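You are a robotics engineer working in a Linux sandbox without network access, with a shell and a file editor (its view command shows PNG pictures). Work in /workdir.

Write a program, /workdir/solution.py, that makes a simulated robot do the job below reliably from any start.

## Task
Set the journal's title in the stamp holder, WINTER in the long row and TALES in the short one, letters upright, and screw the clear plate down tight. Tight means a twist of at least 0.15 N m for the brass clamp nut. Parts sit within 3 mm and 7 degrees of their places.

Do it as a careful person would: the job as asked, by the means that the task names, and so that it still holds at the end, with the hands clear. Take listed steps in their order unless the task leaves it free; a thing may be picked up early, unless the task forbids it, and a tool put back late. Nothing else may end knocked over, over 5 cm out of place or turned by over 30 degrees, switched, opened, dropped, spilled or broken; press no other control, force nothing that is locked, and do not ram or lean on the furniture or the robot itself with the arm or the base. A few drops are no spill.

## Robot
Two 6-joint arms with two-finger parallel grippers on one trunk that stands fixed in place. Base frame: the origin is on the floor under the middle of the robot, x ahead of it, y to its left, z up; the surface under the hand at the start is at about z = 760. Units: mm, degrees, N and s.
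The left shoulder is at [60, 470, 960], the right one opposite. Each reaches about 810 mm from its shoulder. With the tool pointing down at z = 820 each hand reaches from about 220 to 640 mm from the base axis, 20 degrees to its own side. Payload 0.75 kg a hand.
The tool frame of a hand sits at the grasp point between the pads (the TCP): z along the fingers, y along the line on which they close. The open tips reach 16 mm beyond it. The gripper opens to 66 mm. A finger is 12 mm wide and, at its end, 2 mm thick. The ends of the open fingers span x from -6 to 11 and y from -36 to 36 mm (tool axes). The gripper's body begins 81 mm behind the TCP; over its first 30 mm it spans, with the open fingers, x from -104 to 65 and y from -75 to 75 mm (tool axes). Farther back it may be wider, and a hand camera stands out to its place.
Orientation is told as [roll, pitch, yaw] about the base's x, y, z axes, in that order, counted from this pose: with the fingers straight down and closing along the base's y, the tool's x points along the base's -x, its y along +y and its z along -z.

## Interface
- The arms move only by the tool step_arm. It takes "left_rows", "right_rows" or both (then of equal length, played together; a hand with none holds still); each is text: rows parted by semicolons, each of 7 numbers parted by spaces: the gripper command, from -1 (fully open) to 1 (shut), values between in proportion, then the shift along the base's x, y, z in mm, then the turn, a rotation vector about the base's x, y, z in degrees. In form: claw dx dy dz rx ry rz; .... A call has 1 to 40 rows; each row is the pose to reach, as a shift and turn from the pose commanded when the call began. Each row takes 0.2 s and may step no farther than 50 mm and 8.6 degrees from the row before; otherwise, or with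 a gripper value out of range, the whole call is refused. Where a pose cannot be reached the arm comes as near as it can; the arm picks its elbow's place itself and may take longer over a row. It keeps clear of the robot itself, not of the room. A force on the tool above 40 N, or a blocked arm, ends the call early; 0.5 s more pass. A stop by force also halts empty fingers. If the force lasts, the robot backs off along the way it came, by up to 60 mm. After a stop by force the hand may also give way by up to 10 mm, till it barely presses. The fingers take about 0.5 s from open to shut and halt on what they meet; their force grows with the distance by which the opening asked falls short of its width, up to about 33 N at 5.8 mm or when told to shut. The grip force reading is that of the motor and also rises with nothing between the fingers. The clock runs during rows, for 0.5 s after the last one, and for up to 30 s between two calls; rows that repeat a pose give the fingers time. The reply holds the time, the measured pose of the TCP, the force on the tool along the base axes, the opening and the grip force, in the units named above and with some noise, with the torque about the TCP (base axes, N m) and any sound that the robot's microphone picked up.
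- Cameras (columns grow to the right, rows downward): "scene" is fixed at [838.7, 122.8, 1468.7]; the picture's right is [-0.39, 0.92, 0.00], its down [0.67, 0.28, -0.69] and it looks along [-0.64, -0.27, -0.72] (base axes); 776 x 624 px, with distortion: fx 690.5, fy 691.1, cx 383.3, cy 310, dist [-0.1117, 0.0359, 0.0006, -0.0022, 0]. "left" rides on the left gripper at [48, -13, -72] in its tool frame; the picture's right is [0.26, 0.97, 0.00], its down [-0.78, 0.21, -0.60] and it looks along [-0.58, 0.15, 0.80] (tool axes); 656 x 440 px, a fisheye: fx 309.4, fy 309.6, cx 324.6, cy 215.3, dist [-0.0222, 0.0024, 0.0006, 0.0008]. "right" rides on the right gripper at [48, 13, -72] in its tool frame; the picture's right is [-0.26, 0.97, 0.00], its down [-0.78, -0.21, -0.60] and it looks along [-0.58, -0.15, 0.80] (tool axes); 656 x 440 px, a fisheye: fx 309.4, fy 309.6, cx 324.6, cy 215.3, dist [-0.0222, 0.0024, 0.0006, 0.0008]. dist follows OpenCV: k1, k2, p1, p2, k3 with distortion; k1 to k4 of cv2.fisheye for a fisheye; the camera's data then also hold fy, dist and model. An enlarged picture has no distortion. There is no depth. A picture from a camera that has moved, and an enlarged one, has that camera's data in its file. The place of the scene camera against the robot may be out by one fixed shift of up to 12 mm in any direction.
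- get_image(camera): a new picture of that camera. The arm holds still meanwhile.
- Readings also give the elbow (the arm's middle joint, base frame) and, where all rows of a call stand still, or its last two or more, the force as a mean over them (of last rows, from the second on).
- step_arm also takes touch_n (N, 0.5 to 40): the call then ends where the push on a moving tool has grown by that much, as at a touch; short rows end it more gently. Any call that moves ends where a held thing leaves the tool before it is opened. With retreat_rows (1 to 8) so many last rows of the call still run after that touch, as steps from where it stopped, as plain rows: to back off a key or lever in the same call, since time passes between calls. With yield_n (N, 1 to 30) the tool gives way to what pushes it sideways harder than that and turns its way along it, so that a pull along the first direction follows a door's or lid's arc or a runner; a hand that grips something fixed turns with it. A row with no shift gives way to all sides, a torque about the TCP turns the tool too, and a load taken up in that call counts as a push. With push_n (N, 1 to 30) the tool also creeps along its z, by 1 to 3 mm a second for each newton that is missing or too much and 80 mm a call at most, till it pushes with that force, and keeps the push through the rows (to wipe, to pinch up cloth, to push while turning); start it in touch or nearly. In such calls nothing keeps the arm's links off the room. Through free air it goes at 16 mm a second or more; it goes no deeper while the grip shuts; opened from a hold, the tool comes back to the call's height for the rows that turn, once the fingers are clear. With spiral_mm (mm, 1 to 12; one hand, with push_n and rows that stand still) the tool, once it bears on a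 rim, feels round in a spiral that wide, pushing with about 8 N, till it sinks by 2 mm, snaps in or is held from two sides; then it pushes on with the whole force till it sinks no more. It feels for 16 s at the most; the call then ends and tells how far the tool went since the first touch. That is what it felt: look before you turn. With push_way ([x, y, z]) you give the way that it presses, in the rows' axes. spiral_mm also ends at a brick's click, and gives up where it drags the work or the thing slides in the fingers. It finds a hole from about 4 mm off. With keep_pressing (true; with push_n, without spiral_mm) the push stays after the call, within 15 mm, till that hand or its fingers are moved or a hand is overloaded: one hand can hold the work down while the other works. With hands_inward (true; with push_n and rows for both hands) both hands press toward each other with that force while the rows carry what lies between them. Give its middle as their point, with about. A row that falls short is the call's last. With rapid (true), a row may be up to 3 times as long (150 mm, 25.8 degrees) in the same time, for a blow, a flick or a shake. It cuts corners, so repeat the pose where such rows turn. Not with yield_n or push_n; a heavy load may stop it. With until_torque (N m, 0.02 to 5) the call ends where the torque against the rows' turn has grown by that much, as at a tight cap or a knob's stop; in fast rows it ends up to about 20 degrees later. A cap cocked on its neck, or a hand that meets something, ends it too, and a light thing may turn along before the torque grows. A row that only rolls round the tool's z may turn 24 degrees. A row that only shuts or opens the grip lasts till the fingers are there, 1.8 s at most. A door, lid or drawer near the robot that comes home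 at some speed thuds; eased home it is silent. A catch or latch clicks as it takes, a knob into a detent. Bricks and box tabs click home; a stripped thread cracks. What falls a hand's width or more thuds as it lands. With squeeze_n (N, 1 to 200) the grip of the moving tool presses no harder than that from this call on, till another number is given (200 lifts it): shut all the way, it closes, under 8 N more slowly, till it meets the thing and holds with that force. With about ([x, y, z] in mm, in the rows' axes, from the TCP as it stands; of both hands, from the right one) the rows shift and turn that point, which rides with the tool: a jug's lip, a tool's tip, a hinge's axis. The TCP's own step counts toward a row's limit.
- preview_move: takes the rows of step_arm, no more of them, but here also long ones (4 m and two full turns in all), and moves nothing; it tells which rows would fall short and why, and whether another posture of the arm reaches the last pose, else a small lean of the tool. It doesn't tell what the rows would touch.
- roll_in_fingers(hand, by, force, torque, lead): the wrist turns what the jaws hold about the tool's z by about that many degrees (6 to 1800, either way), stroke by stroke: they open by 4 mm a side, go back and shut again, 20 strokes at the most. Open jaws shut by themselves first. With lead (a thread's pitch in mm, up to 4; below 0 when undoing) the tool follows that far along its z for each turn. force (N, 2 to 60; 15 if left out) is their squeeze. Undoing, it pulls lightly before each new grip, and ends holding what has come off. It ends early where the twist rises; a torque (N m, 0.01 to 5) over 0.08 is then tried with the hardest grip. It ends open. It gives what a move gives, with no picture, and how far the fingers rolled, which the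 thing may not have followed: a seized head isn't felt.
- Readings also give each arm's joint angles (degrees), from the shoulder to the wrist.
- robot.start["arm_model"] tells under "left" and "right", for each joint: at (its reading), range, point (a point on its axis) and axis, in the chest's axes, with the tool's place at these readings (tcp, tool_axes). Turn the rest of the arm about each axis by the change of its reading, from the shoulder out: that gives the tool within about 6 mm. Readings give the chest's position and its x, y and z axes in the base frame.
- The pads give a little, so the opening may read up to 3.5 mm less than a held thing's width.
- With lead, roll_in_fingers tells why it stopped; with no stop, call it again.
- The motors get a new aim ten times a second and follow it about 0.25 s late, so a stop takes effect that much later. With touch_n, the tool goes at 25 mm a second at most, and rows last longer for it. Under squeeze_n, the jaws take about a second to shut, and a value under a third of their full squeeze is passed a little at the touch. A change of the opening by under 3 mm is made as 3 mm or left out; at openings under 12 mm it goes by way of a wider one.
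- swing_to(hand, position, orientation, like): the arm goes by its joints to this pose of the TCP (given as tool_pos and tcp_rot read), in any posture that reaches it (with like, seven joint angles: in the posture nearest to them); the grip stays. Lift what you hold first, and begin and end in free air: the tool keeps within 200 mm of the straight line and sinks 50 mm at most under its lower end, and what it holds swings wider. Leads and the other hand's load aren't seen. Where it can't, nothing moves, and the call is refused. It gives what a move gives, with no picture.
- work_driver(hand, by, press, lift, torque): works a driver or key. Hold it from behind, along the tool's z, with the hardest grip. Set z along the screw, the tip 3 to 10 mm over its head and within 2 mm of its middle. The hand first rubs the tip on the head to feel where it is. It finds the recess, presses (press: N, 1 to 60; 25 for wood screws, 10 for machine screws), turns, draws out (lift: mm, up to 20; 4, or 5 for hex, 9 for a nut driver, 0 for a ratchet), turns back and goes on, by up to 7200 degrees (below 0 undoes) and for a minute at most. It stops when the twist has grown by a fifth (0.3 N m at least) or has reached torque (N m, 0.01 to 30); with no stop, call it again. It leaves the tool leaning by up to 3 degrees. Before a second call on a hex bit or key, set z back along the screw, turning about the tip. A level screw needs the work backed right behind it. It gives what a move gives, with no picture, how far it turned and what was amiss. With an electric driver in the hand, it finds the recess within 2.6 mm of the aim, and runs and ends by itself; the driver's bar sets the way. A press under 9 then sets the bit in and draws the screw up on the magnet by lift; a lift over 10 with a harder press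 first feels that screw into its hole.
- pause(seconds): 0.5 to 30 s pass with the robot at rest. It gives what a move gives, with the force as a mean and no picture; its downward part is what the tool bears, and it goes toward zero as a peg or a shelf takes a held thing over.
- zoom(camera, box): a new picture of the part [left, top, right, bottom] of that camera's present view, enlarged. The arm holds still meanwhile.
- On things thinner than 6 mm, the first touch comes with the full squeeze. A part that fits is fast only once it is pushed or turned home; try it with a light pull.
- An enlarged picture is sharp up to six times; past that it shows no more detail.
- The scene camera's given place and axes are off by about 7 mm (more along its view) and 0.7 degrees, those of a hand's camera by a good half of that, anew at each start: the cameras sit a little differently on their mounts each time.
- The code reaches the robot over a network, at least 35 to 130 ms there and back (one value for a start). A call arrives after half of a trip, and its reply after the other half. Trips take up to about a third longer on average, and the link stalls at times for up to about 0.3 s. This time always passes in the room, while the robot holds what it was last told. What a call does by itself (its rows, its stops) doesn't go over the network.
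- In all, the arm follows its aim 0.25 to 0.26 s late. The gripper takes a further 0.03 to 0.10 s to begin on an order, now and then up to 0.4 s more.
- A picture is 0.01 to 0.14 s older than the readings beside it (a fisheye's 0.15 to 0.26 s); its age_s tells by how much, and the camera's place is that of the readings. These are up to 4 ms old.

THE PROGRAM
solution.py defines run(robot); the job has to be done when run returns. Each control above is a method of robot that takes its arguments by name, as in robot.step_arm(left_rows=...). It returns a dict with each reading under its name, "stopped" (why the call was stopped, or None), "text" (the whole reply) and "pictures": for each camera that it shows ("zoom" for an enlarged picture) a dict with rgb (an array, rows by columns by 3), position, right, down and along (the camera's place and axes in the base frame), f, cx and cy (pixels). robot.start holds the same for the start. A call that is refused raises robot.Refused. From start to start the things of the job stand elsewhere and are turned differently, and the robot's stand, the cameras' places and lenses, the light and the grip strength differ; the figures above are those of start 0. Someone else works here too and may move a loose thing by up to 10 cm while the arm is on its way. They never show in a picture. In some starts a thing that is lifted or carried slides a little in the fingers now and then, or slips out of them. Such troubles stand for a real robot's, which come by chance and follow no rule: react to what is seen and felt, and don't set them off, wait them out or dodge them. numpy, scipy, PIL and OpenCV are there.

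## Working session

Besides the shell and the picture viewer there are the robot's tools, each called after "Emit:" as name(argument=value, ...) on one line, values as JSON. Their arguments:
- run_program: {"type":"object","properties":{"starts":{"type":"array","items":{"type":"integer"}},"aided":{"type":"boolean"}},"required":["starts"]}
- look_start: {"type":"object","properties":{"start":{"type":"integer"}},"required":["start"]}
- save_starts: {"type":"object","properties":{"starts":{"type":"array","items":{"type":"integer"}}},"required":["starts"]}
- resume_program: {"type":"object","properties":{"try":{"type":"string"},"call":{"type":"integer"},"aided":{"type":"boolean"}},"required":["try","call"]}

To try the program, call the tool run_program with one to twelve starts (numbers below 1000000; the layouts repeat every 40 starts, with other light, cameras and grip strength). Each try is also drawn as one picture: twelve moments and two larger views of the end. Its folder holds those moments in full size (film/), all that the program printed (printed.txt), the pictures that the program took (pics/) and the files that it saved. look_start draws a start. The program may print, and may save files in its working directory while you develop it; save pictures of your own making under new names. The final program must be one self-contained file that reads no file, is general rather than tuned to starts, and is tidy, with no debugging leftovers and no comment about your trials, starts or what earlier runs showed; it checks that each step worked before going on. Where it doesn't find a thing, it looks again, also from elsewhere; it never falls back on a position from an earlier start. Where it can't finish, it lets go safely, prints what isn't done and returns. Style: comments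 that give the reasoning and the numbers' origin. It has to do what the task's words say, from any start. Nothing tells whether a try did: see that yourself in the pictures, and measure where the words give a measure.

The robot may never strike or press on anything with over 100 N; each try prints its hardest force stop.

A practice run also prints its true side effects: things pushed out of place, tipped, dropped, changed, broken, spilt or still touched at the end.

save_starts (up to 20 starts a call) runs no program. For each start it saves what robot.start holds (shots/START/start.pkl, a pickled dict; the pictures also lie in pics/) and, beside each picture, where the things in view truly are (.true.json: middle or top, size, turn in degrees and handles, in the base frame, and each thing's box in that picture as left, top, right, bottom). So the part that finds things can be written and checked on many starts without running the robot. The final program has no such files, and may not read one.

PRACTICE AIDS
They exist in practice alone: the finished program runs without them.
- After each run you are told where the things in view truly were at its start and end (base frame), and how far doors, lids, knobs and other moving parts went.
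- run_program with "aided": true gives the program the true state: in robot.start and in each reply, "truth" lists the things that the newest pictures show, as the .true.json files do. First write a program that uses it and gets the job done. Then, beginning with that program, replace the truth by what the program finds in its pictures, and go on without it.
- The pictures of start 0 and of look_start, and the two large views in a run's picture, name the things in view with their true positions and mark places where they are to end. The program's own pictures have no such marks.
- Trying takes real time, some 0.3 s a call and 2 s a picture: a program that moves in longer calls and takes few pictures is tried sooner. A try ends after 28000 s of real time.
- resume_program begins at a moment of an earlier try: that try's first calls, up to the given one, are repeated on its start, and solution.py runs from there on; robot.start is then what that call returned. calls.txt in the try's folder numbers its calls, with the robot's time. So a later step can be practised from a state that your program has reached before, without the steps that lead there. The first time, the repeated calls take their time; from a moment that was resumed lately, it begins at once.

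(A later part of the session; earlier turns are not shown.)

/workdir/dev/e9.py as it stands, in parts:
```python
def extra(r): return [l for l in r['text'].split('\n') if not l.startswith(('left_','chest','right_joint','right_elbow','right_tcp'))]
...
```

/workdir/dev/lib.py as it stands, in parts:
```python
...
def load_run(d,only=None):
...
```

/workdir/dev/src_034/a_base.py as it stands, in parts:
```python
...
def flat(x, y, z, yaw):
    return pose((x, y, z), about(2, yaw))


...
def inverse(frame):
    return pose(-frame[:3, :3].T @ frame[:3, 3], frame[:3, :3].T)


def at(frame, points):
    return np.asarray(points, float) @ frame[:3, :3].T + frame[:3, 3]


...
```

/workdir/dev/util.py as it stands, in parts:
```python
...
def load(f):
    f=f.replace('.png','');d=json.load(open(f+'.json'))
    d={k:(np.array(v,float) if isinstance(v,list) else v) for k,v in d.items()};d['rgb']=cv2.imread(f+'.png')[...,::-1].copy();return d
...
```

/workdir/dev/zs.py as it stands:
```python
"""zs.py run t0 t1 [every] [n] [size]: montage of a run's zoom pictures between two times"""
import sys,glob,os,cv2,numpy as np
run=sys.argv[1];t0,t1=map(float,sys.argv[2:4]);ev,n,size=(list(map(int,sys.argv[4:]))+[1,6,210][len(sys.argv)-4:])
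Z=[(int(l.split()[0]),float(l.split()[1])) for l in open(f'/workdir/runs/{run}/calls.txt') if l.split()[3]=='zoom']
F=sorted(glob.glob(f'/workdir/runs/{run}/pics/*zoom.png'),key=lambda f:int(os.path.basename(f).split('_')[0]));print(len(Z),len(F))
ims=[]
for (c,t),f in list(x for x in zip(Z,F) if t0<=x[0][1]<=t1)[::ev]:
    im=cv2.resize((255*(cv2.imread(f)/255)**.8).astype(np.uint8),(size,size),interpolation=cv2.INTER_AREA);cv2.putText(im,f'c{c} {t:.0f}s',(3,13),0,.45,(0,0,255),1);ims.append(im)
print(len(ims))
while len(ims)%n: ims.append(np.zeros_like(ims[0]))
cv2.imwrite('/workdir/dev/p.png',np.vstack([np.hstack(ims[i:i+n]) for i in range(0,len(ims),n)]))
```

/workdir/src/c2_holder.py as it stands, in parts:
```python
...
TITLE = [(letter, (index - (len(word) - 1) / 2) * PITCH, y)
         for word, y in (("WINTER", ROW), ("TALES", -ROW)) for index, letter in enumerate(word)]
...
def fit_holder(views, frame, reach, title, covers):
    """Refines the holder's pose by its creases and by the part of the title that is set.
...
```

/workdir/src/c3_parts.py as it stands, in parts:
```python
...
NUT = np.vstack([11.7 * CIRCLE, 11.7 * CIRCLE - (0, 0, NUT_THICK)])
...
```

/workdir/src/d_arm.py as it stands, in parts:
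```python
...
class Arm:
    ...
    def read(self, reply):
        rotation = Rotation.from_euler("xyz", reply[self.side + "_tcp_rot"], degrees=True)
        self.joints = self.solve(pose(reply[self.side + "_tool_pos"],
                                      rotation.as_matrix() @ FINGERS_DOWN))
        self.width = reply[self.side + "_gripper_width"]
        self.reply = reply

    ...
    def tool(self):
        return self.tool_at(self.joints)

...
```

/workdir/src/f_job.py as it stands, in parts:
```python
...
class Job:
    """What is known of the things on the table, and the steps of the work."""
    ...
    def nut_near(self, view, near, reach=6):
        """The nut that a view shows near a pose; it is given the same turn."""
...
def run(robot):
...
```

Emit:
run_program(starts=[281,285,286,289,293,298,300,302,305,306,313,317])

```text
start 281: the program ran to its end; ended at 2018 s after 1073 calls; force stops 0; side effects: none; picture: runs/037_start281/film.png
truly, at the start (base frame, mm): letter a stamp middle [416.0, 153.0, 787.0], turned -90.0 degrees; letter e stamp middle [416.0, 85.0, 787.0], turned -90.0 degrees; letter e stamp middle [416.0, 51.0, 787.0], turned -90.0 degrees; letter i stamp middle [472.0, 56.0, 781.0], turned -136.0 degrees; letter l stamp middle [448.0, 177.0, 781.0], turned -57.0 degrees; letter n stamp middle [370.0, 85.0, 787.0], turned -90.0 degrees; letter r stamp middle [324.0, 153.0, 787.0], turned -90.0 degrees; letter s stamp middle [324.0, 119.0, 787.0], turned -90.0 degrees; letter t stamp middle [324.0, 85.0, 787.0], turned -90.0 degrees; letter t stamp middle [324.0, 51.0, 787.0], turned -90.0 degrees; letter w stamp middle [307.0, -12.0, 781.0], turned -10.0 degrees; clear clamp plate middle [377.0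, -360.0, 779.0], turned -93.0 degrees; brass clamp nut middle [318.0, -356.0, 775.0], turned 68.0 degrees; brass clamp nut middle [315.0, -407.0, 775.0], turned -159.0 degrees; letter o stamp middle [370.0, 51.0, 787.0], turned -90.0 degrees; letter d stamp middle [416.0, 119.0, 787.0], turned -90.0 degrees
truly, at the end (base frame, mm): letter a stamp middle [426.0, -125.0, 789.0], turned -92.0 degrees; letter e stamp middle [425.0, -160.0, 789.0], turned -92.0 degrees; letter e stamp middle [460.0, -170.0, 789.0], turned -92.0 degrees; letter i stamp middle [462.0, -118.0, 789.0], turned -92.0 degrees; letter l stamp middle [425.0, -143.0, 789.0], turned -92.0 degrees; letter n stamp middle [461.0, -135.0, 789.0], turned -92.0 degrees; letter r stamp middle [459.0, -187.0, 789.0], turned -92.0 degrees; letter s stamp middle [424.0, -177.0, 789.0], turned -91.0 degrees; letter t stamp middle [426.0, -108.0, 789.0], turned -92.0 degrees; letter t stamp middle [461.0, -152.0, 789.0], turned -92.0 degrees; letter w stamp middle [462.0, -101.0, 789.0], turned -92.0 degrees; clear clamp plate middle [443.0, -143.0, 813.0], turned -92.0 degrees; brass clamp nut middle [440.0, -219.0, 823.0], turned 44.0 degrees; brass clamp nut middle [446.0, -67.0, 823.0], turned 161.0 degrees; small parts board middle [349.0, -358.0, 768.0], turned -93.0 degrees; letter d stamp middle [416.0, 119.0, 787.0], turned -90.0 degrees
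truly, parts that move: journal cover turns from 0 (shut) to 192 (open) degrees: -0 at the start, -0 to -0 on the way, -0 at the end; third journal page turns from 0 (shut) to 178 (open) degrees: -0 at the start, -0 to -0 on the way, -0 at the end; front leaf of the bethlehem card turns from 0 (shut) to 180 (open) degrees: -0 at the start, -0 to -0 on the way, -0 at the end
The title is set, and clamped with 0.27 and 0.24 N m.

start 285: the program ran to its end; ended at 2041 s after 1104 calls; force stops 0; side effects: none; picture: runs/037_start285/film.png
truly, at the start (base frame, mm): letter a stamp middle [416.0, 153.0, 787.0], turned -90.0 degrees; letter e stamp middle [416.0, 85.0, 787.0], turned -90.0 degrees; letter e stamp middle [416.0, 51.0, 787.0], turned -90.0 degrees; letter i stamp middle [370.0, 153.0, 787.0], turned -90.0 degrees; letter l stamp middle [370.0, 119.0, 787.0], turned -90.0 degrees; letter n stamp middle [478.0, 66.0, 781.0], turned -84.0 degrees; letter r stamp middle [324.0, 153.0, 787.0], turned -90.0 degrees; letter s stamp middle [324.0, 119.0, 787.0], turned -90.0 degrees; letter t stamp middle [324.0, 85.0, 787.0], turned -90.0 degrees; letter t stamp middle [324.0, 51.0, 787.0], turned -90.0 degrees; letter w stamp middle [324.0, 17.0, 787.0], turned -90.0 degrees; clear clamp plate middle [388.0, -375.0, 779.0], turned -90.0 degrees; brass clamp nut middle [474.0, -421.0, 767.0], turned 76.0 degrees; brass clamp nut middle [310.0, -383.0, 775.0], turned 103.0 degrees; stamp holder middle [440.0, -140.0, 793.0], turned -90.0 degrees; letter p stamp middle [370.0, 17.0, 787.0], turned -90.0 degrees
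truly, at the end (base frame, mm): letter a stamp middle [422.0, -123.0, 789.0], turned -89.0 degrees; letter e stamp middle [422.0, -157.0, 789.0], turned -89.0 degrees; letter e stamp middle [458.0, -165.0, 789.0], turned -89.0 degrees; letter i stamp middle [457.0, -114.0, 789.0], turned -89.0 degrees; letter l stamp middle [421.0, -140.0, 789.0], turned -89.0 degrees; letter n stamp middle [457.0, -131.0, 789.0], turned -89.0 degrees; letter r stamp middle [458.0, -183.0, 789.0], turned -89.0 degrees; letter s stamp middle [422.0, -174.0, 789.0], turned -89.0 degrees; letter t stamp middle [421.0, -106.0, 789.0], turned -89.0 degrees; letter t stamp middle [457.0, -148.0, 789.0], turned -89.0 degrees; letter w stamp middle [457.0, -97.0, 789.0], turned -89.0 degrees; clear clamp plate middle [439.0, -140.0, 813.0], turned 91.0 degrees; brass clamp nut middle [439.0, -64.0, 823.0], turned 84.0 degrees; brass clamp nut middle [440.0, -216.0, 823.0], turned 29.0 degrees; small parts board middle [360.0, -375.0, 768.0], turned -90.0 degrees; pink journaling card middle [512.0, 495.0, 760.0], turned -93.0 degrees
truly, parts that move: journal cover turns from 0 (shut) to 192 (open) degrees: -0 at the start, -0 to -0 on the way, -0 at the end; front leaf of the bethlehem card turns from 0 (shut) to 180 (open) degrees: -0 at the start, -0 to -0 on the way, -0 at the end
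The title is set, and clamped with 0.25 and 0.32 N m.

start 286: the program ran to its end; ended at 2042 s after 1126 calls; force stops 0; side effects: none; picture: runs/037_start286/film.png
truly, at the start (base frame, mm): letter a stamp middle [416.0, 153.0, 787.0], turned -90.0 degrees; letter e stamp middle [416.0, 85.0, 787.0], turned -90.0 degrees; letter e stamp middle [416.0, 51.0, 787.0], turned -90.0 degrees; letter i stamp middle [460.0, 72.0, 781.0], turned -97.0 degrees; letter l stamp middle [370.0, 119.0, 787.0], turned -90.0 degrees; letter n stamp middle [370.0, 85.0, 787.0], turned -90.0 degrees; letter r stamp middle [324.0, 153.0, 787.0], turned -90.0 degrees; letter s stamp middle [324.0, 119.0, 787.0], turned -90.0 degrees; letter t stamp middle [324.0, 85.0, 787.0], turned -90.0 degrees; letter t stamp middle [493.0, 54.0, 781.0], turned 75.0 degrees; letter w stamp middle [294.0, 175.0, 781.0], turned -98.0 degrees; clear clamp plate middle [387.0, -381.0, 779.0], turned -95.0 degrees; brass clamp nut middle [325.0, -340.0, 775.0], turned -95.0 degrees; brass clamp nut middle [319.0, -410.0, 775.0], turned -95.0 degrees; letter d stamp middle [416.0, 119.0, 787.0], turned -90.0 degrees; letter o stamp middle [370.0, 51.0, 787.0], turned -90.0 degrees
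truly, at the end (base frame, mm): letter a stamp middle [423.0, -123.0, 789.0], turned -91.0 degrees; letter e stamp middle [423.0, -157.0, 789.0], turned -90.0 degrees; letter e stamp middle [459.0, -166.0, 789.0], turned -90.0 degrees; letter i stamp middle [459.0, -115.0, 789.0], turned -91.0 degrees; letter l stamp middle [423.0, -140.0, 789.0], turned -91.0 degrees; letter n stamp middle [459.0, -132.0, 789.0], turned -91.0 degrees; letter r stamp middle [458.0, -183.0, 789.0], turned -90.0 degrees; letter s stamp middle [423.0, -175.0, 789.0], turned -90.0 degrees; letter t stamp middle [459.0, -148.0, 789.0], turned -91.0 degrees; letter t stamp middle [423.0, -106.0, 789.0], turned -90.0 degrees; letter w stamp middle [460.0, -98.0, 789.0], turned -90.0 degrees; clear clamp plate middle [440.0, -141.0, 813.0], turned 89.0 degrees; brass clamp nut middle [440.0, -216.0, 823.0], turned -78.0 degrees; brass clamp nut middle [442.0, -64.0, 822.0], turned 87.0 degrees; small parts board middle [360.0, -378.0, 768.0], turned -95.0 degrees; pink journaling card middle [512.0, 495.0, 760.0], turned -93.0 degrees
truly, parts that move: journal cover turns from 0 (shut) to 192 (open) degrees: -0 at the start, -0 to -0 on the way, -0 at the end; third journal page turns from 0 (shut) to 178 (open) degrees: -0 at the start, -0 to -0 on the way, -0 at the end; front leaf of the bethlehem card turns from 0 (shut) to 180 (open) degrees: -0 at the start, -0 to -0 on the way, -0 at the end
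The title is set, and clamped with 0.20 and 0.22 N m.

start 289: the program ran to its end; ended at 1619 s after 904 calls; force stops 0; side effects: none; picture: runs/037_start289/film.png
truly, at the start (base frame, mm): letter a stamp middle [495.0, -19.0, 781.0], turned -141.0 degrees; letter e stamp middle [416.0, -15.0, 787.0], turned -90.0 degrees; letter e stamp middle [416.0, -49.0, 787.0], turned -90.0 degrees; letter i stamp middle [370.0, 53.0, 787.0], turned -90.0 degrees; letter l stamp middle [449.0, -34.0, 781.0], turned -98.0 degrees; letter n stamp middle [370.0, -15.0, 787.0], turned -90.0 degrees; letter r stamp middle [324.0, 53.0, 787.0], turned -90.0 degrees; letter s stamp middle [324.0, 19.0, 787.0], turned -90.0 degrees; letter t stamp middle [324.0, -15.0, 787.0], turned -90.0 degrees; letter t stamp middle [324.0, -49.0, 787.0], turned -90.0 degrees; letter w stamp middle [324.0, -83.0, 787.0], turned -90.0 degrees; clear clamp plate middle [354.0, -464.0, 779.0], turned -99.0 degrees; brass clamp nut middle [458.0, -437.0, 767.0], turned 156.0 degrees; brass clamp nut middle [450.0, -539.0, 767.0], turned 36.0 degrees; stamp holder middle [440.0, -240.0, 793.0], turned -90.0 degrees; letter p stamp middle [370.0, -83.0, 787.0], turned -90.0 degrees
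truly, at the end (base frame, mm): letter a stamp middle [424.0, -226.0, 789.0], turned -91.0 degrees; letter e stamp middle [423.0, -260.0, 789.0], turned -91.0 degrees; letter e stamp middle [458.0, -270.0, 789.0], turned -91.0 degrees; letter i stamp middle [460.0, -218.0, 789.0], turned -91.0 degrees; letter l stamp middle [423.0, -243.0, 789.0], turned -91.0 degrees; letter n stamp middle [459.0, -235.0, 789.0], turned -91.0 degrees; letter r stamp middle [458.0, -286.0, 789.0], turned -91.0 degrees; letter s stamp middle [423.0, -277.0, 789.0], turned -91.0 degrees; letter t stamp middle [424.0, -209.0, 789.0], turned -91.0 degrees; letter t stamp middle [459.0, -252.0, 789.0], turned -91.0 degrees; letter w stamp middle [460.0, -201.0, 789.0], turned -91.0 degrees; clear clamp plate middle [440.0, -244.0, 813.0], turned 89.0 degrees; brass clamp nut middle [440.0, -319.0, 823.0], turned 127.0 degrees; brass clamp nut middle [443.0, -167.0, 822.0], turned -115.0 degrees; small parts board middle [327.0, -460.0, 768.0], turned -99.0 degrees; stamp holder middle [441.0, -243.0, 793.0], turned -91.0 degrees
truly, parts that move: journal cover turns from 0 (shut) to 192 (open) degrees: -0 at the start, -0 to -0 on the way, -0 at the end; front leaf of the bethlehem card turns from 0 (shut) to 180 (open) degrees: -0 at the start, -0 to -0 on the way, -0 at the end
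The title is set, and clamped with 0.27 and 0.27 N m.

start 293: the program ran to its end; ended at 1740 s after 965 calls; force stops 0; side effects: none; picture: runs/037_start293/film.png
truly, at the start (base frame, mm): letter a stamp middle [449.0, -13.0, 781.0], turned -48.0 degrees; letter e stamp middle [416.0, -15.0, 787.0], turned -90.0 degrees; letter e stamp middle [416.0, -49.0, 787.0], turned -90.0 degrees; letter i stamp middle [370.0, 53.0, 787.0], turned -90.0 degrees; letter l stamp middle [370.0, 19.0, 787.0], turned -90.0 degrees; letter n stamp middle [499.0, 55.0, 781.0], turned -143.0 degrees; letter r stamp middle [324.0, 53.0, 787.0], turned -90.0 degrees; letter s stamp middle [324.0, 19.0, 787.0], turned -90.0 degrees; letter t stamp middle [324.0, -15.0, 787.0], turned -90.0 degrees; letter t stamp middle [324.0, -49.0, 787.0], turned -90.0 degrees; letter w stamp middle [317.0, -124.0, 767.0], turned -123.0 degrees; clear clamp plate middle [388.0, -475.0, 779.0], turned -90.0 degrees; brass clamp nut middle [475.0, -444.0, 767.0], turned -29.0 degrees; brass clamp nut middle [325.0, -439.0, 775.0], turned -72.0 degrees; letter d stamp middle [416.0, 19.0, 787.0], turned -90.0 degrees; letter o stamp middle [370.0, -49.0, 787.0], turned -90.0 degrees
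truly, at the end (base frame, mm): letter a stamp middle [422.0, -226.0, 789.0], turned -91.0 degrees; letter e stamp middle [422.0, -260.0, 789.0], turned -90.0 degrees; letter e stamp middle [458.0, -269.0, 789.0], turned -91.0 degrees; letter i stamp middle [458.0, -218.0, 789.0], turned -91.0 degrees; letter l stamp middle [422.0, -243.0, 789.0], turned -91.0 degrees; letter n stamp middle [458.0, -235.0, 789.0], turned 89.0 degrees; letter r stamp middle [458.0, -286.0, 789.0], turned -91.0 degrees; letter s stamp middle [422.0, -278.0, 789.0], turned -91.0 degrees; letter t stamp middle [423.0, -209.0, 789.0], turned -91.0 degrees; letter t stamp middle [458.0, -252.0, 789.0], turned -91.0 degrees; letter w stamp middle [459.0, -201.0, 789.0], turned -91.0 degrees; clear clamp plate middle [440.0, -243.0, 813.0], turned 90.0 degrees; brass clamp nut middle [441.0, -167.0, 823.0], turned -48.0 degrees; brass clamp nut middle [439.0, -319.0, 823.0], turned -103.0 degrees; small parts board middle [360.0, -475.0, 768.0], turned -90.0 degrees; stamp holder middle [440.0, -243.0, 793.0], turned -91.0 degrees
truly, parts that move: journal cover turns from 0 (shut) to 192 (open) degrees: -0 at the start, -0 to -0 on the way, -0 at the end; third journal page turns from 0 (shut) to 178 (open) degrees: -0 at the start, -0 to -0 on the way, -0 at the end; front leaf of the bethlehem card turns from 0 (shut) to 180 (open) degrees: -0 at the start, -0 to -0 on the way, -0 at the end
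The title is set, and clamped with 0.25 and 0.26 N m.

start 298: the program ran to its end; ended at 2535 s after 1251 calls; force stops 0; side effects: none; picture: runs/037_start298/film.png
truly, at the start (base frame, mm): letter a stamp middle [476.0, -15.0, 781.0], turned -108.0 degrees; letter e stamp middle [416.0, -15.0, 787.0], turned -90.0 degrees; letter e stamp middle [416.0, -49.0, 787.0], turned -90.0 degrees; letter i stamp middle [449.0, 67.0, 781.0], turned -31.0 degrees; letter l stamp middle [444.0, -43.0, 781.0], turned -177.0 degrees; letter n stamp middle [370.0, 53.0, 787.0], turned 93.0 degrees; letter r stamp middle [324.0, 53.0, 787.0], turned -90.0 degrees; letter s stamp middle [324.0, 19.0, 787.0], turned -90.0 degrees; letter t stamp middle [324.0, -15.0, 787.0], turned -90.0 degrees; letter t stamp middle [324.0, -49.0, 787.0], turned -90.0 degrees; letter w stamp middle [324.0, -83.0, 787.0], turned -90.0 degrees; clear clamp plate middle [386.0, -470.0, 779.0], turned -94.0 degrees; brass clamp nut middle [314.0, -441.0, 775.0], turned 117.0 degrees; brass clamp nut middle [318.0, -501.0, 775.0], turned -94.0 degrees; letter d stamp middle [416.0, 19.0, 787.0], turned -90.0 degrees; letter o stamp middle [370.0, -49.0, 787.0], turned -90.0 degrees
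truly, at the end (base frame, mm): letter a stamp middle [423.0, -223.0, 789.0], turned -90.0 degrees; letter e stamp middle [422.0, -258.0, 789.0], turned -90.0 degrees; letter e stamp middle [458.0, -267.0, 789.0], turned -90.0 degrees; letter i stamp middle [458.0, -215.0, 789.0], turned -90.0 degrees; letter l stamp middle [423.0, -241.0, 789.0], turned -90.0 degrees; letter n stamp middle [458.0, -232.0, 789.0], turned -90.0 degrees; letter r stamp middle [458.0, -284.0, 789.0], turned -90.0 degrees; letter s stamp middle [423.0, -276.0, 789.0], turned -90.0 degrees; letter t stamp middle [423.0, -206.0, 789.0], turned -90.0 degrees; letter t stamp middle [459.0, -249.0, 789.0], turned -90.0 degrees; letter w stamp middle [459.0, -198.0, 789.0], turned -90.0 degrees; clear clamp plate middle [440.0, -241.0, 813.0], turned 90.0 degrees; brass clamp nut middle [441.0, -317.0, 823.0], turned 159.0 degrees; brass clamp nut middle [441.0, -180.0, 827.0], turned 7.0 degrees; small parts board middle [358.0, -468.0, 768.0], turned -94.0 degrees; stamp holder middle [441.0, -241.0, 793.0], turned -90.0 degrees
truly, parts that move: journal cover turns from 0 (shut) to 192 (open) degrees: -0 at the start, -0 to -0 on the way, -0 at the end; front leaf of the bethlehem card turns from 0 (shut) to 180 (open) degrees: -0 at the start, -0 to -0 on the way, -0 at the end; front leaf of the blue best-wishes card turns from 0 (shut) to 180 (open) degrees: -0 at the start, -0 to -0 on the way, -0 at the end; front leaf of the gold-bordered star card turns from 0 (shut) to 180 (open) degrees: -0 at the start, -0 to -0 on the way, -0 at the end
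Trouble: a nut did not stay on its stud.
Trouble: a nut is not where it should be.
Trouble: no nut was found, or could be reached.
Trouble: no nut was found, or could be reached.
Trouble: no nut was found, or could be reached.
Trouble: no nut was found, or could be reached.
Not done: screwing the plate down tight.

start 300: the program ran to its end; ended at 1879 s after 1048 calls; force stops 0; side effects: none; picture: runs/037_start300/film.png
truly, at the start (base frame, mm): letter a stamp middle [466.0, 103.0, 787.0], turned -90.0 degrees; letter e stamp middle [466.0, 35.0, 787.0], turned -90.0 degrees; letter e stamp middle [466.0, 1.0, 787.0], turned -90.0 degrees; letter i stamp middle [420.0, 103.0, 787.0], turned -90.0 degrees; letter l stamp middle [420.0, 69.0, 787.0], turned -90.0 degrees; letter n stamp middle [420.0, 35.0, 787.0], turned -90.0 degrees; letter r stamp middle [499.0, 38.0, 781.0], turned 7.0 degrees; letter s stamp middle [374.0, 104.0, 787.0], turned 3.0 degrees; letter t stamp middle [374.0, 35.0, 787.0], turned -90.0 degrees; letter t stamp middle [374.0, 1.0, 787.0], turned -90.0 degrees; letter w stamp middle [374.0, -33.0, 787.0], turned -90.0 degrees; clear clamp plate middle [420.0, -430.0, 779.0], turned -84.0 degrees; brass clamp nut middle [520.0, -463.0, 767.0], turned 89.0 degrees; brass clamp nut middle [358.0, -472.0, 775.0], turned -84.0 degrees; letter o stamp middle [420.0, 1.0, 787.0], turned -90.0 degrees; letter p stamp middle [420.0, -33.0, 787.0], turned -90.0 degrees
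truly, at the end (base frame, mm): letter a stamp middle [474.0, -171.0, 789.0], turned -91.0 degrees; letter e stamp middle [474.0, -205.0, 789.0], turned -91.0 degrees; letter e stamp middle [510.0, -215.0, 789.0], turned -91.0 degrees; letter i stamp middle [511.0, -163.0, 789.0], turned -91.0 degrees; letter l stamp middle [474.0, -188.0, 789.0], turned -91.0 degrees; letter n stamp middle [510.0, -180.0, 789.0], turned -91.0 degrees; letter r stamp middle [510.0, -231.0, 789.0], turned -91.0 degrees; letter s stamp middle [474.0, -222.0, 789.0], turned -91.0 degrees; letter t stamp middle [475.0, -154.0, 789.0], turned -91.0 degrees; letter t stamp middle [510.0, -197.0, 789.0], turned -91.0 degrees; letter w stamp middle [511.0, -146.0, 789.0], turned -91.0 degrees; clear clamp plate middle [492.0, -188.0, 813.0], turned 89.0 degrees; brass clamp nut middle [494.0, -112.0, 822.0], turned -75.0 degrees; brass clamp nut middle [491.0, -264.0, 823.0], turned -124.0 degrees; small parts board middle [392.0, -433.0, 768.0], turned -84.0 degrees; stamp holder middle [493.0, -188.0, 793.0], turned -91.0 degrees
truly, parts that move: journal cover turns from 0 (shut) to 192 (open) degrees: -0 at the start, -0 to -0 on the way, -0 at the end
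The title is set, and clamped with 0.25 and 0.26 N m.

start 302: the program ran to its end; ended at 2265 s after 1180 calls; force stops 0; side effects: none; picture: runs/037_start302/film.png
truly, at the start (base frame, mm): letter a stamp middle [466.0, 103.0, 787.0], turned -90.0 degrees; letter e stamp middle [466.0, 35.0, 787.0], turned -90.0 degrees; letter e stamp middle [498.0, 15.0, 781.0], turned -144.0 degrees; letter i stamp middle [420.0, 103.0, 787.0], turned -90.0 degrees; letter l stamp middle [420.0, 69.0, 787.0], turned -90.0 degrees; letter n stamp middle [542.0, 21.0, 781.0], turned -41.0 degrees; letter r stamp middle [374.0, 103.0, 787.0], turned -90.0 degrees; letter s stamp middle [374.0, 69.0, 787.0], turned -90.0 degrees; letter t stamp middle [374.0, 35.0, 787.0], turned -90.0 degrees; letter t stamp middle [374.0, 1.0, 787.0], turned -90.0 degrees; letter w stamp middle [374.0, -33.0, 787.0], turned -90.0 degrees; clear clamp plate middle [420.0, -435.0, 779.0], turned -96.0 degrees; brass clamp nut middle [358.0, -393.0, 775.0], turned -96.0 degrees; brass clamp nut middle [517.0, -458.0, 767.0], turned 141.0 degrees; letter o stamp middle [420.0, 1.0, 787.0], turned -90.0 degrees; letter stand middle [420.0, 35.0, 768.0], turned -90.0 degrees
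truly, at the end (base frame, mm): letter a stamp middle [476.0, -172.0, 789.0], turned -91.0 degrees; letter e stamp middle [511.0, -216.0, 789.0], turned -91.0 degrees; letter e stamp middle [475.0, -207.0, 789.0], turned -91.0 degrees; letter i stamp middle [512.0, -165.0, 789.0], turned -91.0 degrees; letter l stamp middle [475.0, -189.0, 789.0], turned -91.0 degrees; letter n stamp middle [512.0, -181.0, 789.0], turned -91.0 degrees; letter r stamp middle [511.0, -233.0, 789.0], turned -91.0 degrees; letter s stamp middle [475.0, -223.0, 789.0], turned -91.0 degrees; letter t stamp middle [476.0, -155.0, 789.0], turned -91.0 degrees; letter t stamp middle [511.0, -199.0, 789.0], turned -91.0 degrees; letter w stamp middle [513.0, -147.0, 789.0], turned -91.0 degrees; clear clamp plate middle [495.0, -189.0, 813.0], turned 89.0 degrees; brass clamp nut middle [492.0, -266.0, 822.0], turned 21.0 degrees; brass clamp nut middle [495.0, -114.0, 823.0], turned -154.0 degrees; small parts board middle [392.0, -431.0, 768.0], turned -96.0 degrees; stamp holder middle [494.0, -190.0, 793.0], turned -91.0 degrees
truly, parts that move: journal cover turns from 0 (shut) to 192 (open) degrees: -0 at the start, -0 to -0 on the way, -0 at the end
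Trouble: the right arm did not get there: stopped in row 7 (right hand): the held thing left the tool; the commanded pose is now the measured one.
The title is set, and clamped with 0.26 and 0.27 N m.

start 305: the program ran to its end; ended at 1903 s after 1026 calls; force stops 0; side effects: none; picture: runs/037_start305/film.png
truly, at the start (base frame, mm): letter a stamp middle [416.0, 103.0, 787.0], turned -90.0 degrees; letter e stamp middle [416.0, 35.0, 787.0], turned -90.0 degrees; letter e stamp middle [500.0, 30.0, 781.0], turned 83.0 degrees; letter i stamp middle [466.0, 29.0, 767.0], turned 125.0 degrees; letter l stamp middle [370.0, 69.0, 787.0], turned -90.0 degrees; letter n stamp middle [370.0, 35.0, 787.0], turned -90.0 degrees; letter r stamp middle [324.0, 103.0, 787.0], turned -90.0 degrees; letter s stamp middle [324.0, 69.0, 787.0], turned -90.0 degrees; letter t stamp middle [324.0, 35.0, 787.0], turned -90.0 degrees; letter t stamp middle [324.0, 1.0, 787.0], turned -90.0 degrees; letter w stamp middle [324.0, -33.0, 787.0], turned -90.0 degrees; clear clamp plate middle [388.0, -425.0, 779.0], turned -90.0 degrees; brass clamp nut middle [309.0, -456.0, 775.0], turned 24.0 degrees; brass clamp nut middle [468.0, -382.0, 767.0], turned -90.0 degrees; stamp holder middle [440.0, -190.0, 793.0], turned -90.0 degrees; letter o stamp middle [370.0, 1.0, 787.0], turned -90.0 degrees
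truly, at the end (base frame, mm): letter a stamp middle [424.0, -174.0, 789.0], turned -92.0 degrees; letter e stamp middle [458.0, -218.0, 789.0], turned -92.0 degrees; letter e stamp middle [422.0, -208.0, 789.0], turned -92.0 degrees; letter i stamp middle [460.0, -167.0, 789.0], turned -92.0 degrees; letter l stamp middle [423.0, -191.0, 789.0], turned -93.0 degrees; letter n stamp middle [459.0, -184.0, 789.0], turned -93.0 degrees; letter r stamp middle [458.0, -235.0, 789.0], turned -93.0 degrees; letter s stamp middle [421.0, -225.0, 789.0], turned -93.0 degrees; letter t stamp middle [425.0, -157.0, 789.0], turned -93.0 degrees; letter t stamp middle [459.0, -201.0, 789.0], turned -93.0 degrees; letter w stamp middle [461.0, -150.0, 789.0], turned -92.0 degrees; clear clamp plate middle [440.0, -192.0, 813.0], turned 87.0 degrees; brass clamp nut middle [438.0, -267.0, 823.0], turned 90.0 degrees; brass clamp nut middle [444.0, -116.0, 822.0], turned 177.0 degrees; small parts board middle [360.0, -425.0, 768.0], turned -90.0 degrees; stamp holder middle [441.0, -191.0, 793.0], turned -92.0 degrees
truly, parts that move: journal cover turns from 0 (shut) to 192 (open) degrees: -0 at the start, -0 to -0 on the way, -0 at the end; front leaf of the bethlehem card turns from 0 (shut) to 180 (open) degrees: -0 at the start, -0 to -0 on the way, -0 at the end
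The title is set, and clamped with 0.25 and 0.33 N m.

start 306: the program ran to its end; ended at 1929 s after 1057 calls; force stops 0; side effects: none; picture: runs/037_start306/film.png
truly, at the start (base frame, mm): letter a stamp middle [416.0, 153.0, 787.0], turned -90.0 degrees; letter e stamp middle [467.0, 83.0, 781.0], turned 116.0 degrees; letter e stamp middle [416.0, 51.0, 787.0], turned -90.0 degrees; letter i stamp middle [449.0, 135.0, 781.0], turned 140.0 degrees; letter l stamp middle [370.0, 119.0, 787.0], turned -90.0 degrees; letter n stamp middle [370.0, 85.0, 787.0], turned -90.0 degrees; letter r stamp middle [499.0, 72.0, 781.0], turned -20.0 degrees; letter s stamp middle [324.0, 119.0, 787.0], turned -90.0 degrees; letter t stamp middle [324.0, 85.0, 787.0], turned -90.0 degrees; letter t stamp middle [324.0, 51.0, 787.0], turned -90.0 degrees; letter w stamp middle [299.0, 208.0, 767.0], turned 27.0 degrees; clear clamp plate middle [389.0, -383.0, 779.0], turned -92.0 degrees; brass clamp nut middle [324.0, -346.0, 775.0], turned -92.0 degrees; brass clamp nut middle [313.0, -402.0, 775.0], turned 174.0 degrees; letter d stamp middle [416.0, 119.0, 787.0], turned -90.0 degrees; letter o stamp middle [370.0, 51.0, 787.0], turned -90.0 degrees
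truly, at the end (base frame, mm): letter a stamp middle [425.0, -124.0, 789.0], turned -91.0 degrees; letter e stamp middle [425.0, -158.0, 789.0], turned -91.0 degrees; letter e stamp middle [461.0, -167.0, 789.0], turned -91.0 degrees; letter i stamp middle [462.0, -116.0, 789.0], turned -91.0 degrees; letter l stamp middle [425.0, -141.0, 789.0], turned -91.0 degrees; letter n stamp middle [461.0, -133.0, 789.0], turned -91.0 degrees; letter r stamp middle [460.0, -185.0, 789.0], turned -91.0 degrees; letter s stamp middle [425.0, -175.0, 789.0], turned -91.0 degrees; letter t stamp middle [426.0, -107.0, 789.0], turned -91.0 degrees; letter t stamp middle [461.0, -150.0, 789.0], turned -91.0 degrees; letter w stamp middle [462.0, -98.0, 789.0], turned -91.0 degrees; clear clamp plate middle [443.0, -141.0, 813.0], turned 89.0 degrees; brass clamp nut middle [442.0, -217.0, 823.0], turned -24.0 degrees; brass clamp nut middle [444.0, -65.0, 823.0], turned 82.0 degrees; small parts board middle [361.0, -383.0, 768.0], turned -92.0 degrees; pink journaling card middle [512.0, 495.0, 760.0], turned -93.0 degrees
truly, parts that move: journal cover turns from 0 (shut) to 192 (open) degrees: -0 at the start, -0 to -0 on the way, -0 at the end; third journal page turns from 0 (shut) to 178 (open) degrees: -0 at the start, -0 to -0 on the way, -0 at the end; front leaf of the bethlehem card turns from 0 (shut) to 180 (open) degrees: -0 at the start, -0 to -0 on the way, -0 at the end
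The title is set, and clamped with 0.27 and 0.33 N m.

start 313: the program ran to its end; ended at 2539 s after 1332 calls; force stops 0; side effects: none; picture: runs/037_start313/film.png
truly, at the start (base frame, mm): letter a stamp middle [416.0, 203.0, 787.0], turned -90.0 degrees; letter e stamp middle [469.0, 132.0, 781.0], turned -101.0 degrees; letter e stamp middle [461.0, 105.0, 781.0], turned 92.0 degrees; letter i stamp middle [370.0, 203.0, 787.0], turned -90.0 degrees; letter l stamp middle [446.0, 211.0, 781.0], turned 71.0 degrees; letter n stamp middle [370.0, 135.0, 787.0], turned -90.0 degrees; letter r stamp middle [324.0, 203.0, 787.0], turned -90.0 degrees; letter s stamp middle [324.0, 169.0, 787.0], turned -90.0 degrees; letter t stamp middle [500.0, 114.0, 781.0], turned -40.0 degrees; letter t stamp middle [324.0, 101.0, 787.0], turned -90.0 degrees; letter w stamp middle [349.0, -19.0, 781.0], turned -24.0 degrees; clear clamp plate middle [393.0, -320.0, 779.0], turned -88.0 degrees; brass clamp nut middle [474.0, -328.0, 767.0], turned -157.0 degrees; brass clamp nut middle [309.0, -307.0, 775.0], turned -31.0 degrees; letter d stamp middle [416.0, 169.0, 787.0], turned -90.0 degrees; letter o stamp middle [370.0, 101.0, 787.0], turned -90.0 degrees
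truly, at the end (base frame, mm): letter a stamp middle [411.0, -81.0, 789.0], turned -84.0 degrees; letter e stamp middle [451.0, -120.0, 789.0], turned -84.0 degrees; letter e stamp middle [414.0, -115.0, 789.0], turned -84.0 degrees; letter i stamp middle [445.0, -69.0, 789.0], turned -84.0 degrees; letter l stamp middle [412.0, -98.0, 789.0], turned -84.0 degrees; letter n stamp middle [448.0, -85.0, 789.0], turned -84.0 degrees; letter r stamp middle [452.0, -137.0, 789.0], turned -84.0 degrees; letter s stamp middle [416.0, -132.0, 789.0], turned -84.0 degrees; letter t stamp middle [409.0, -64.0, 789.0], turned -84.0 degrees; letter t stamp middle [449.0, -102.0, 789.0], turned -84.0 degrees; letter w stamp middle [444.0, -51.0, 789.0], turned -84.0 degrees; clear clamp plate middle [430.0, -96.0, 813.0], turned 96.0 degrees; brass clamp nut middle [423.0, -20.0, 822.0], turned 11.0 degrees; brass clamp nut middle [438.0, -171.0, 824.0], turned -56.0 degrees; small parts board middle [365.0, -321.0, 768.0], turned -88.0 degrees; letter d stamp middle [416.0, 169.0, 787.0], turned -90.0 degrees
truly, parts that move: journal cover turns from 0 (shut) to 192 (open) degrees: -0 at the start, -0 to -0 on the way, -0 at the end; front leaf of the bethlehem card turns from 0 (shut) to 180 (open) degrees: -0 at the start, -0 to -0 on the way, -0 at the end; front leaf of the gold-bordered star card turns from 0 (shut) to 180 (open) degrees: -0 at the start, -0 to -0 on the way, -0 at the end
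Trouble: the right arm did not get there: stopped in row 7 (right hand): the held thing left the tool; the commanded pose is now the measured one.
The title is set, and clamped with 0.26 and 0.35 N m.

start 317: the program ran to its end; ended at 1965 s after 1078 calls; force stops 0; side effects: none; picture: runs/037_start317/film.png
truly, at the start (base frame, mm): letter a stamp middle [416.0, 153.0, 787.0], turned -90.0 degrees; letter e stamp middle [482.0, 74.0, 781.0], turned -75.0 degrees; letter e stamp middle [416.0, 51.0, 787.0], turned -90.0 degrees; letter i stamp middle [370.0, 153.0, 787.0], turned -90.0 degrees; letter l stamp middle [370.0, 119.0, 787.0], turned -90.0 degrees; letter n stamp middle [370.0, 85.0, 787.0], turned -90.0 degrees; letter r stamp middle [324.0, 153.0, 787.0], turned -90.0 degrees; letter s stamp middle [324.0, 119.0, 787.0], turned -90.0 degrees; letter t stamp middle [324.0, 85.0, 787.0], turned -90.0 degrees; letter t stamp middle [324.0, 51.0, 787.0], turned -90.0 degrees; letter w stamp middle [295.0, 97.0, 781.0], turned 97.0 degrees; clear clamp plate middle [388.0, -375.0, 779.0], turned -90.0 degrees; brass clamp nut middle [322.0, -340.0, 775.0], turned -90.0 degrees; brass clamp nut middle [464.0, -341.0, 767.0], turned -126.0 degrees; letter d stamp middle [416.0, 119.0, 787.0], turned -90.0 degrees; letter o stamp middle [370.0, 51.0, 787.0], turned -90.0 degrees
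truly, at the end (base frame, mm): letter a stamp middle [423.0, -122.0, 789.0], turned -91.0 degrees; letter e stamp middle [423.0, -157.0, 789.0], turned -91.0 degrees; letter e stamp middle [460.0, -165.0, 789.0], turned -91.0 degrees; letter i stamp middle [460.0, -114.0, 789.0], turned -91.0 degrees; letter l stamp middle [424.0, -140.0, 789.0], turned -90.0 degrees; letter n stamp middle [459.0, -131.0, 789.0], turned -90.0 degrees; letter r stamp middle [459.0, -182.0, 789.0], turned -90.0 degrees; letter s stamp middle [423.0, -174.0, 789.0], turned -91.0 degrees; letter t stamp middle [424.0, -105.0, 789.0], turned -91.0 degrees; letter t stamp middle [460.0, -148.0, 789.0], turned -90.0 degrees; letter w stamp middle [460.0, -97.0, 789.0], turned -91.0 degrees; clear clamp plate middle [441.0, -140.0, 813.0], turned 89.0 degrees; brass clamp nut middle [441.0, -216.0, 824.0], turned 134.0 degrees; brass clamp nut middle [442.0, -64.0, 822.0], turned 69.0 degrees; small parts board middle [360.0, -375.0, 768.0], turned -90.0 degrees; letter d stamp middle [416.0, 119.0, 787.0], turned -90.0 degrees
truly, parts that move: journal cover turns from 0 (shut) to 192 (open) degrees: -0 at the start, -0 to -0 on the way, -0 at the end; front leaf of the bethlehem card turns from 0 (shut) to 180 (open) degrees: -0 at the start, -0 to -0 on the way, -0 at the end
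The title is set, and clamped with 0.26 and 0.36 N m.
```

```bash
cd /workdir/dev; cp ../solution.py solution_037.py; python3 zs.py 037_start298 1050 1640 1 10 136
```

```text
219 219
45
```

View /workdir/dev/p.png

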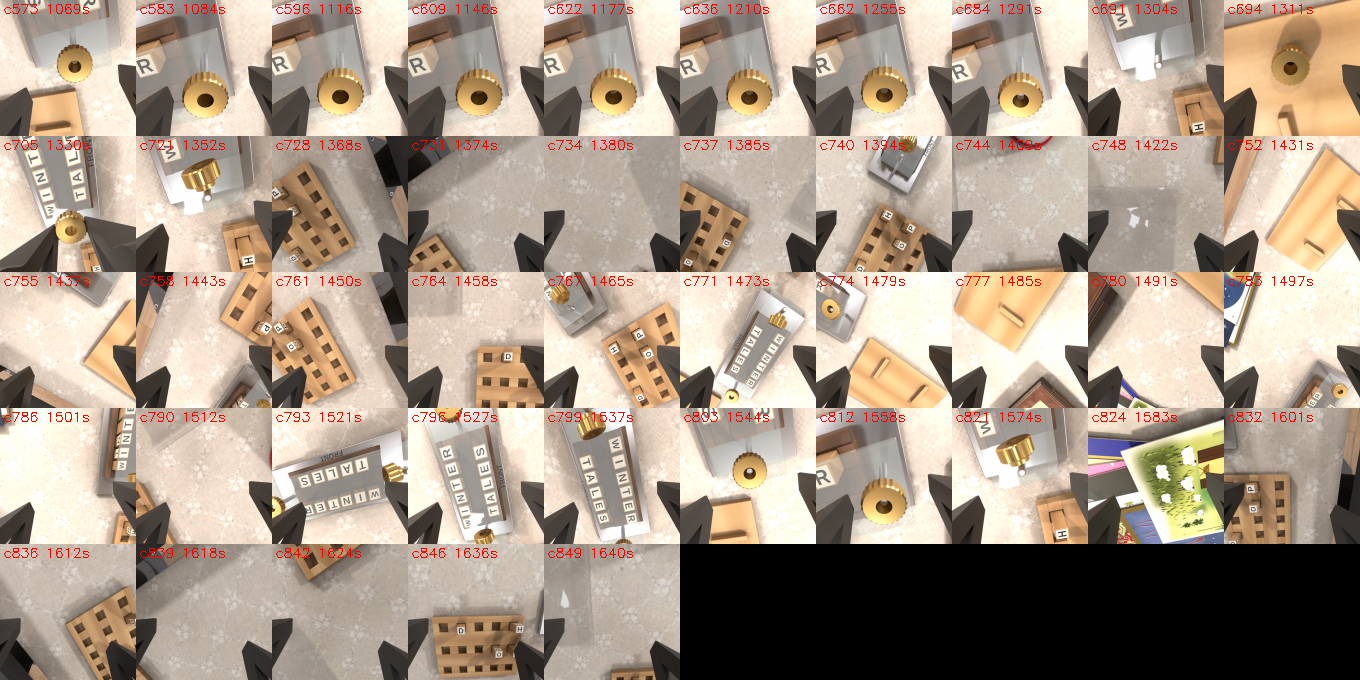

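```bash
cd /workdir/dev; python3 zs.py 037_start298 1325 1355 1 2 600; sed -n '694,722p' ../runs/037_start298/calls.txt | tr '\n' ';'; cat > t.py <<'EOF'
from lib import *
for f in sorted(glob.glob('/workdir/runs/03[14]_*/log.pkl')):
    D=pickle.load(open(f,'rb'));print(f[-16:-8],[round(l[2],1) for l in D['log'] if l[1]=='nut left'],[round(g[2],1) for l,g in zip(D['log'],D['log'][4:]) if l[1]=='nut left' and g[1]=='gap'],end='; ')
EOF
python3 t.py
```

```text
219 219
2
694 1311.0 s zoom;695 1312.5 s step_arm;696 1314.3 s step_arm;697 1315.8 s step_arm;698 1317.3 s step_arm;699 1318.7 s step_arm;700 1320.1 s step_arm;701 1322.3 s step_arm;702 1328.3 s step_arm;703 1329.2 s swing_to;704 1330.3 s pause;705 1330.4 s zoom;706 1332.5 s step_arm;707 1334.8 s step_arm;708 1336.0 s step_arm;709 1337.2 s step_arm;710 1338.4 s step_arm;711 1339.6 s step_arm;712 1340.8 s step_arm;713 1342.2 s step_arm;714 1343.4 s step_arm;715 1344.2 s step_arm;716 1345.6 s step_arm;717 1348.2 s step_arm;718 1349.8 s step_arm;719 1350.6 s swing_to;720 1351.7 s pause;721 1351.8 s zoom;722 1353.1 s step_arm;start129 [np.float64(9.2), np.float64(12.4), np.float64(5.8), np.float64(5.6)] []; start130 [np.float64(6.1), np.float64(8.2)] []; start142 [np.float64(5.1), np.float64(5.6)] []; start146 [np.float64(4.7), np.float64(5.6)] []; start147 [np.float64(6.4), np.float64(6.3)] []; start148 [np.float64(5.4), np.float64(5.4)] []; start153 [np.float64(5.1), np.float64(5.7)] []; start155 [np.float64(6.2), np.float64(5.1)] []; start161 [np.float64(5.1), np.float64(6.0)] []; start162 [np.float64(6.0), np.float64(6.4)] []; start164 [np.float64(5.4), np.float64(6.3)] []; start166 [np.float64(4.6), np.float64(4.0)] []; start168 [np.float64(4.9), np.float64(6.2)] []; start171 [np.float64(6.4), np.float64(6.1)] [];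 start172 [np.float64(5.0), np.float64(4.2)] []; start173 [np.float64(3.8), np.float64(5.2)] []; start174 [np.float64(5.4), np.float64(10.7), np.float64(6.3)] []; start178 [np.float64(6.3), np.float64(5.2)] []; start180 [np.float64(6.0), np.float64(5.8)] []; start185 [np.float64(8.9), np.float64(6.3)] []; 
```

View /workdir/dev/p.png

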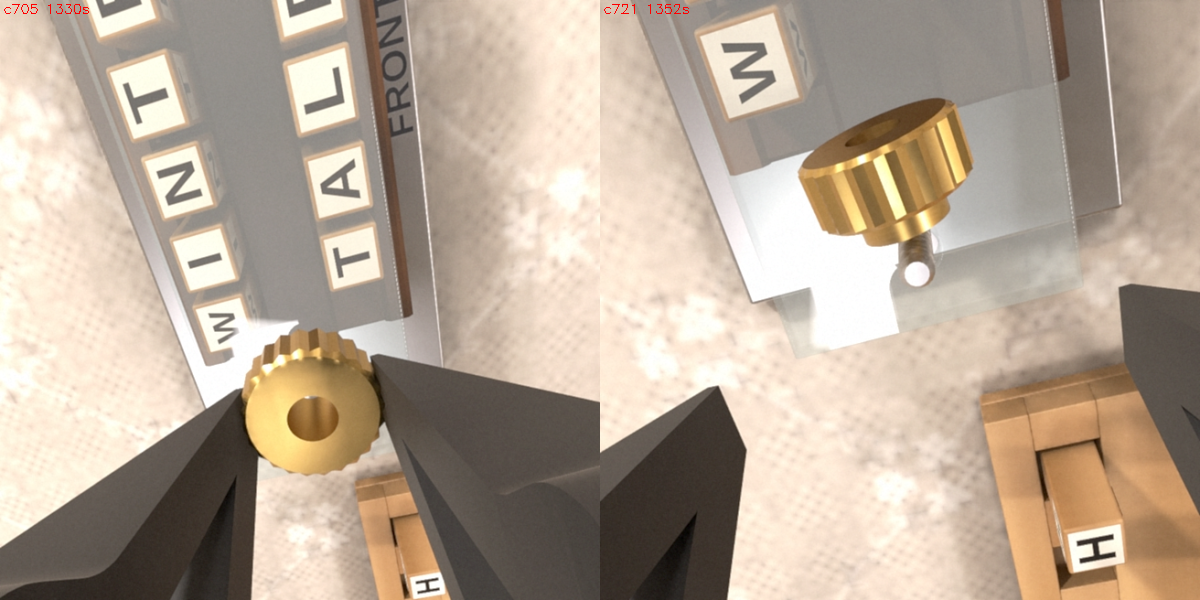

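```bash
cd /workdir/dev; cat > t_aim.py <<'EOF'
from lib import *
import lib
from multiprocessing import Pool
def one(run):
    D,A,V=load_run(run,lambda i,p:p['extra']['who'][0] in('fit_nut','nut_on','centre_on'));out=[]
    begins=[l for l in D['log'] if l[1]=='begin' and l[2]=='fit_nut'];job=Job.__new__(Job)
    for b in begins:
        x=b[3];H=D['snaps'][b[0]]['job']['holder'];W=[v for v in V if v.extra['call']>b[0]]
        k=next(i for i,v in enumerate(W) if v.tag=='nut_on');F=[v for v in W[:k] if v.tag=='fit_nut']
        if not F: continue
        v=F[0]
        try:
            n=job.nut_near(v,v.tool@inverse(NUT_GRASP.tool),10);cov=[at(n,NUT)]
            seen=job.nut_near(W[k],H@flat(x,0,76,0),10);seen2=job.nut_near(W[k+1],seen,10)
        except Trouble: continue
        a=fit_holder([v],H,3,TITLE,cov);b2=fit_holder([v,v],H,3,TITLE,cov);b2=fit_holder([v,v],b2,1,TITLE,cov)
        s=-np.sign(x);r=[]
        for G in(a,b2):
            for q in(seen,seen2): e=at(inverse(G),q[:3,3])-(x,0,76);r.append((-e*(s,s,1)).round(1))
        out.append((run[9:],x,r,round(b2[2,3]-a[2,3],1),[round(float(l[2]),1) for l in D['log'] if l[1]=='nut left' and b[0]<l[0]<W[k].extra['call']],at(inverse(v.tool),n[:3,3]).round(1)))
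    return out
if __name__=='__main__':
    R=sum(Pool(2).map(one,[f.split('/')[-2] for f in sorted(glob.glob('/workdir/runs/03[14]_*/log.pkl'))]),[])
    for r in R: print(r[0],r[1],*[np.array2string(e,precision=1) for e in r[2]],*r[3:])
    E=np.array([r[2] for r in R]);print(E.mean(0),E.std(0))
EOF
OMP_NUM_THREADS=1 python3 t_aim.py
```

```text
Traceback (most recent call last):
  File "/workdir/dev/t_aim.py", line 23, in <module>
    R=sum(Pool(2).map(one,[f.split('/')[-2] for f in sorted(glob.glob('/workdir/runs/03[14]_*/log.pkl'))]),[])
TypeError: can only concatenate list (not "NoneType") to list
```

```bash
cd /workdir/dev; grep -n "return out" t_aim.py; sed -i 's/^    for r in R: print/    for r in R: print/' t_aim.py; python3 - <<'EOF'
s=open('t_aim.py').read()
print(repr(s[s.index('        out.append'):s.index('if __name__')])[-120:])
EOF
python3 -c "
from lib import *
print(one if 'one' in dir() else None, sum, R if 'R' in dir() else None)"
```

```text
21:    return out
D['log'] if l[1]=='nut left' and b[0]<l[0]<W[k].extra['call']],at(inverse(v.tool),n[:3,3]).round(1)))\n    return out\n"
None <built-in function sum> None
```

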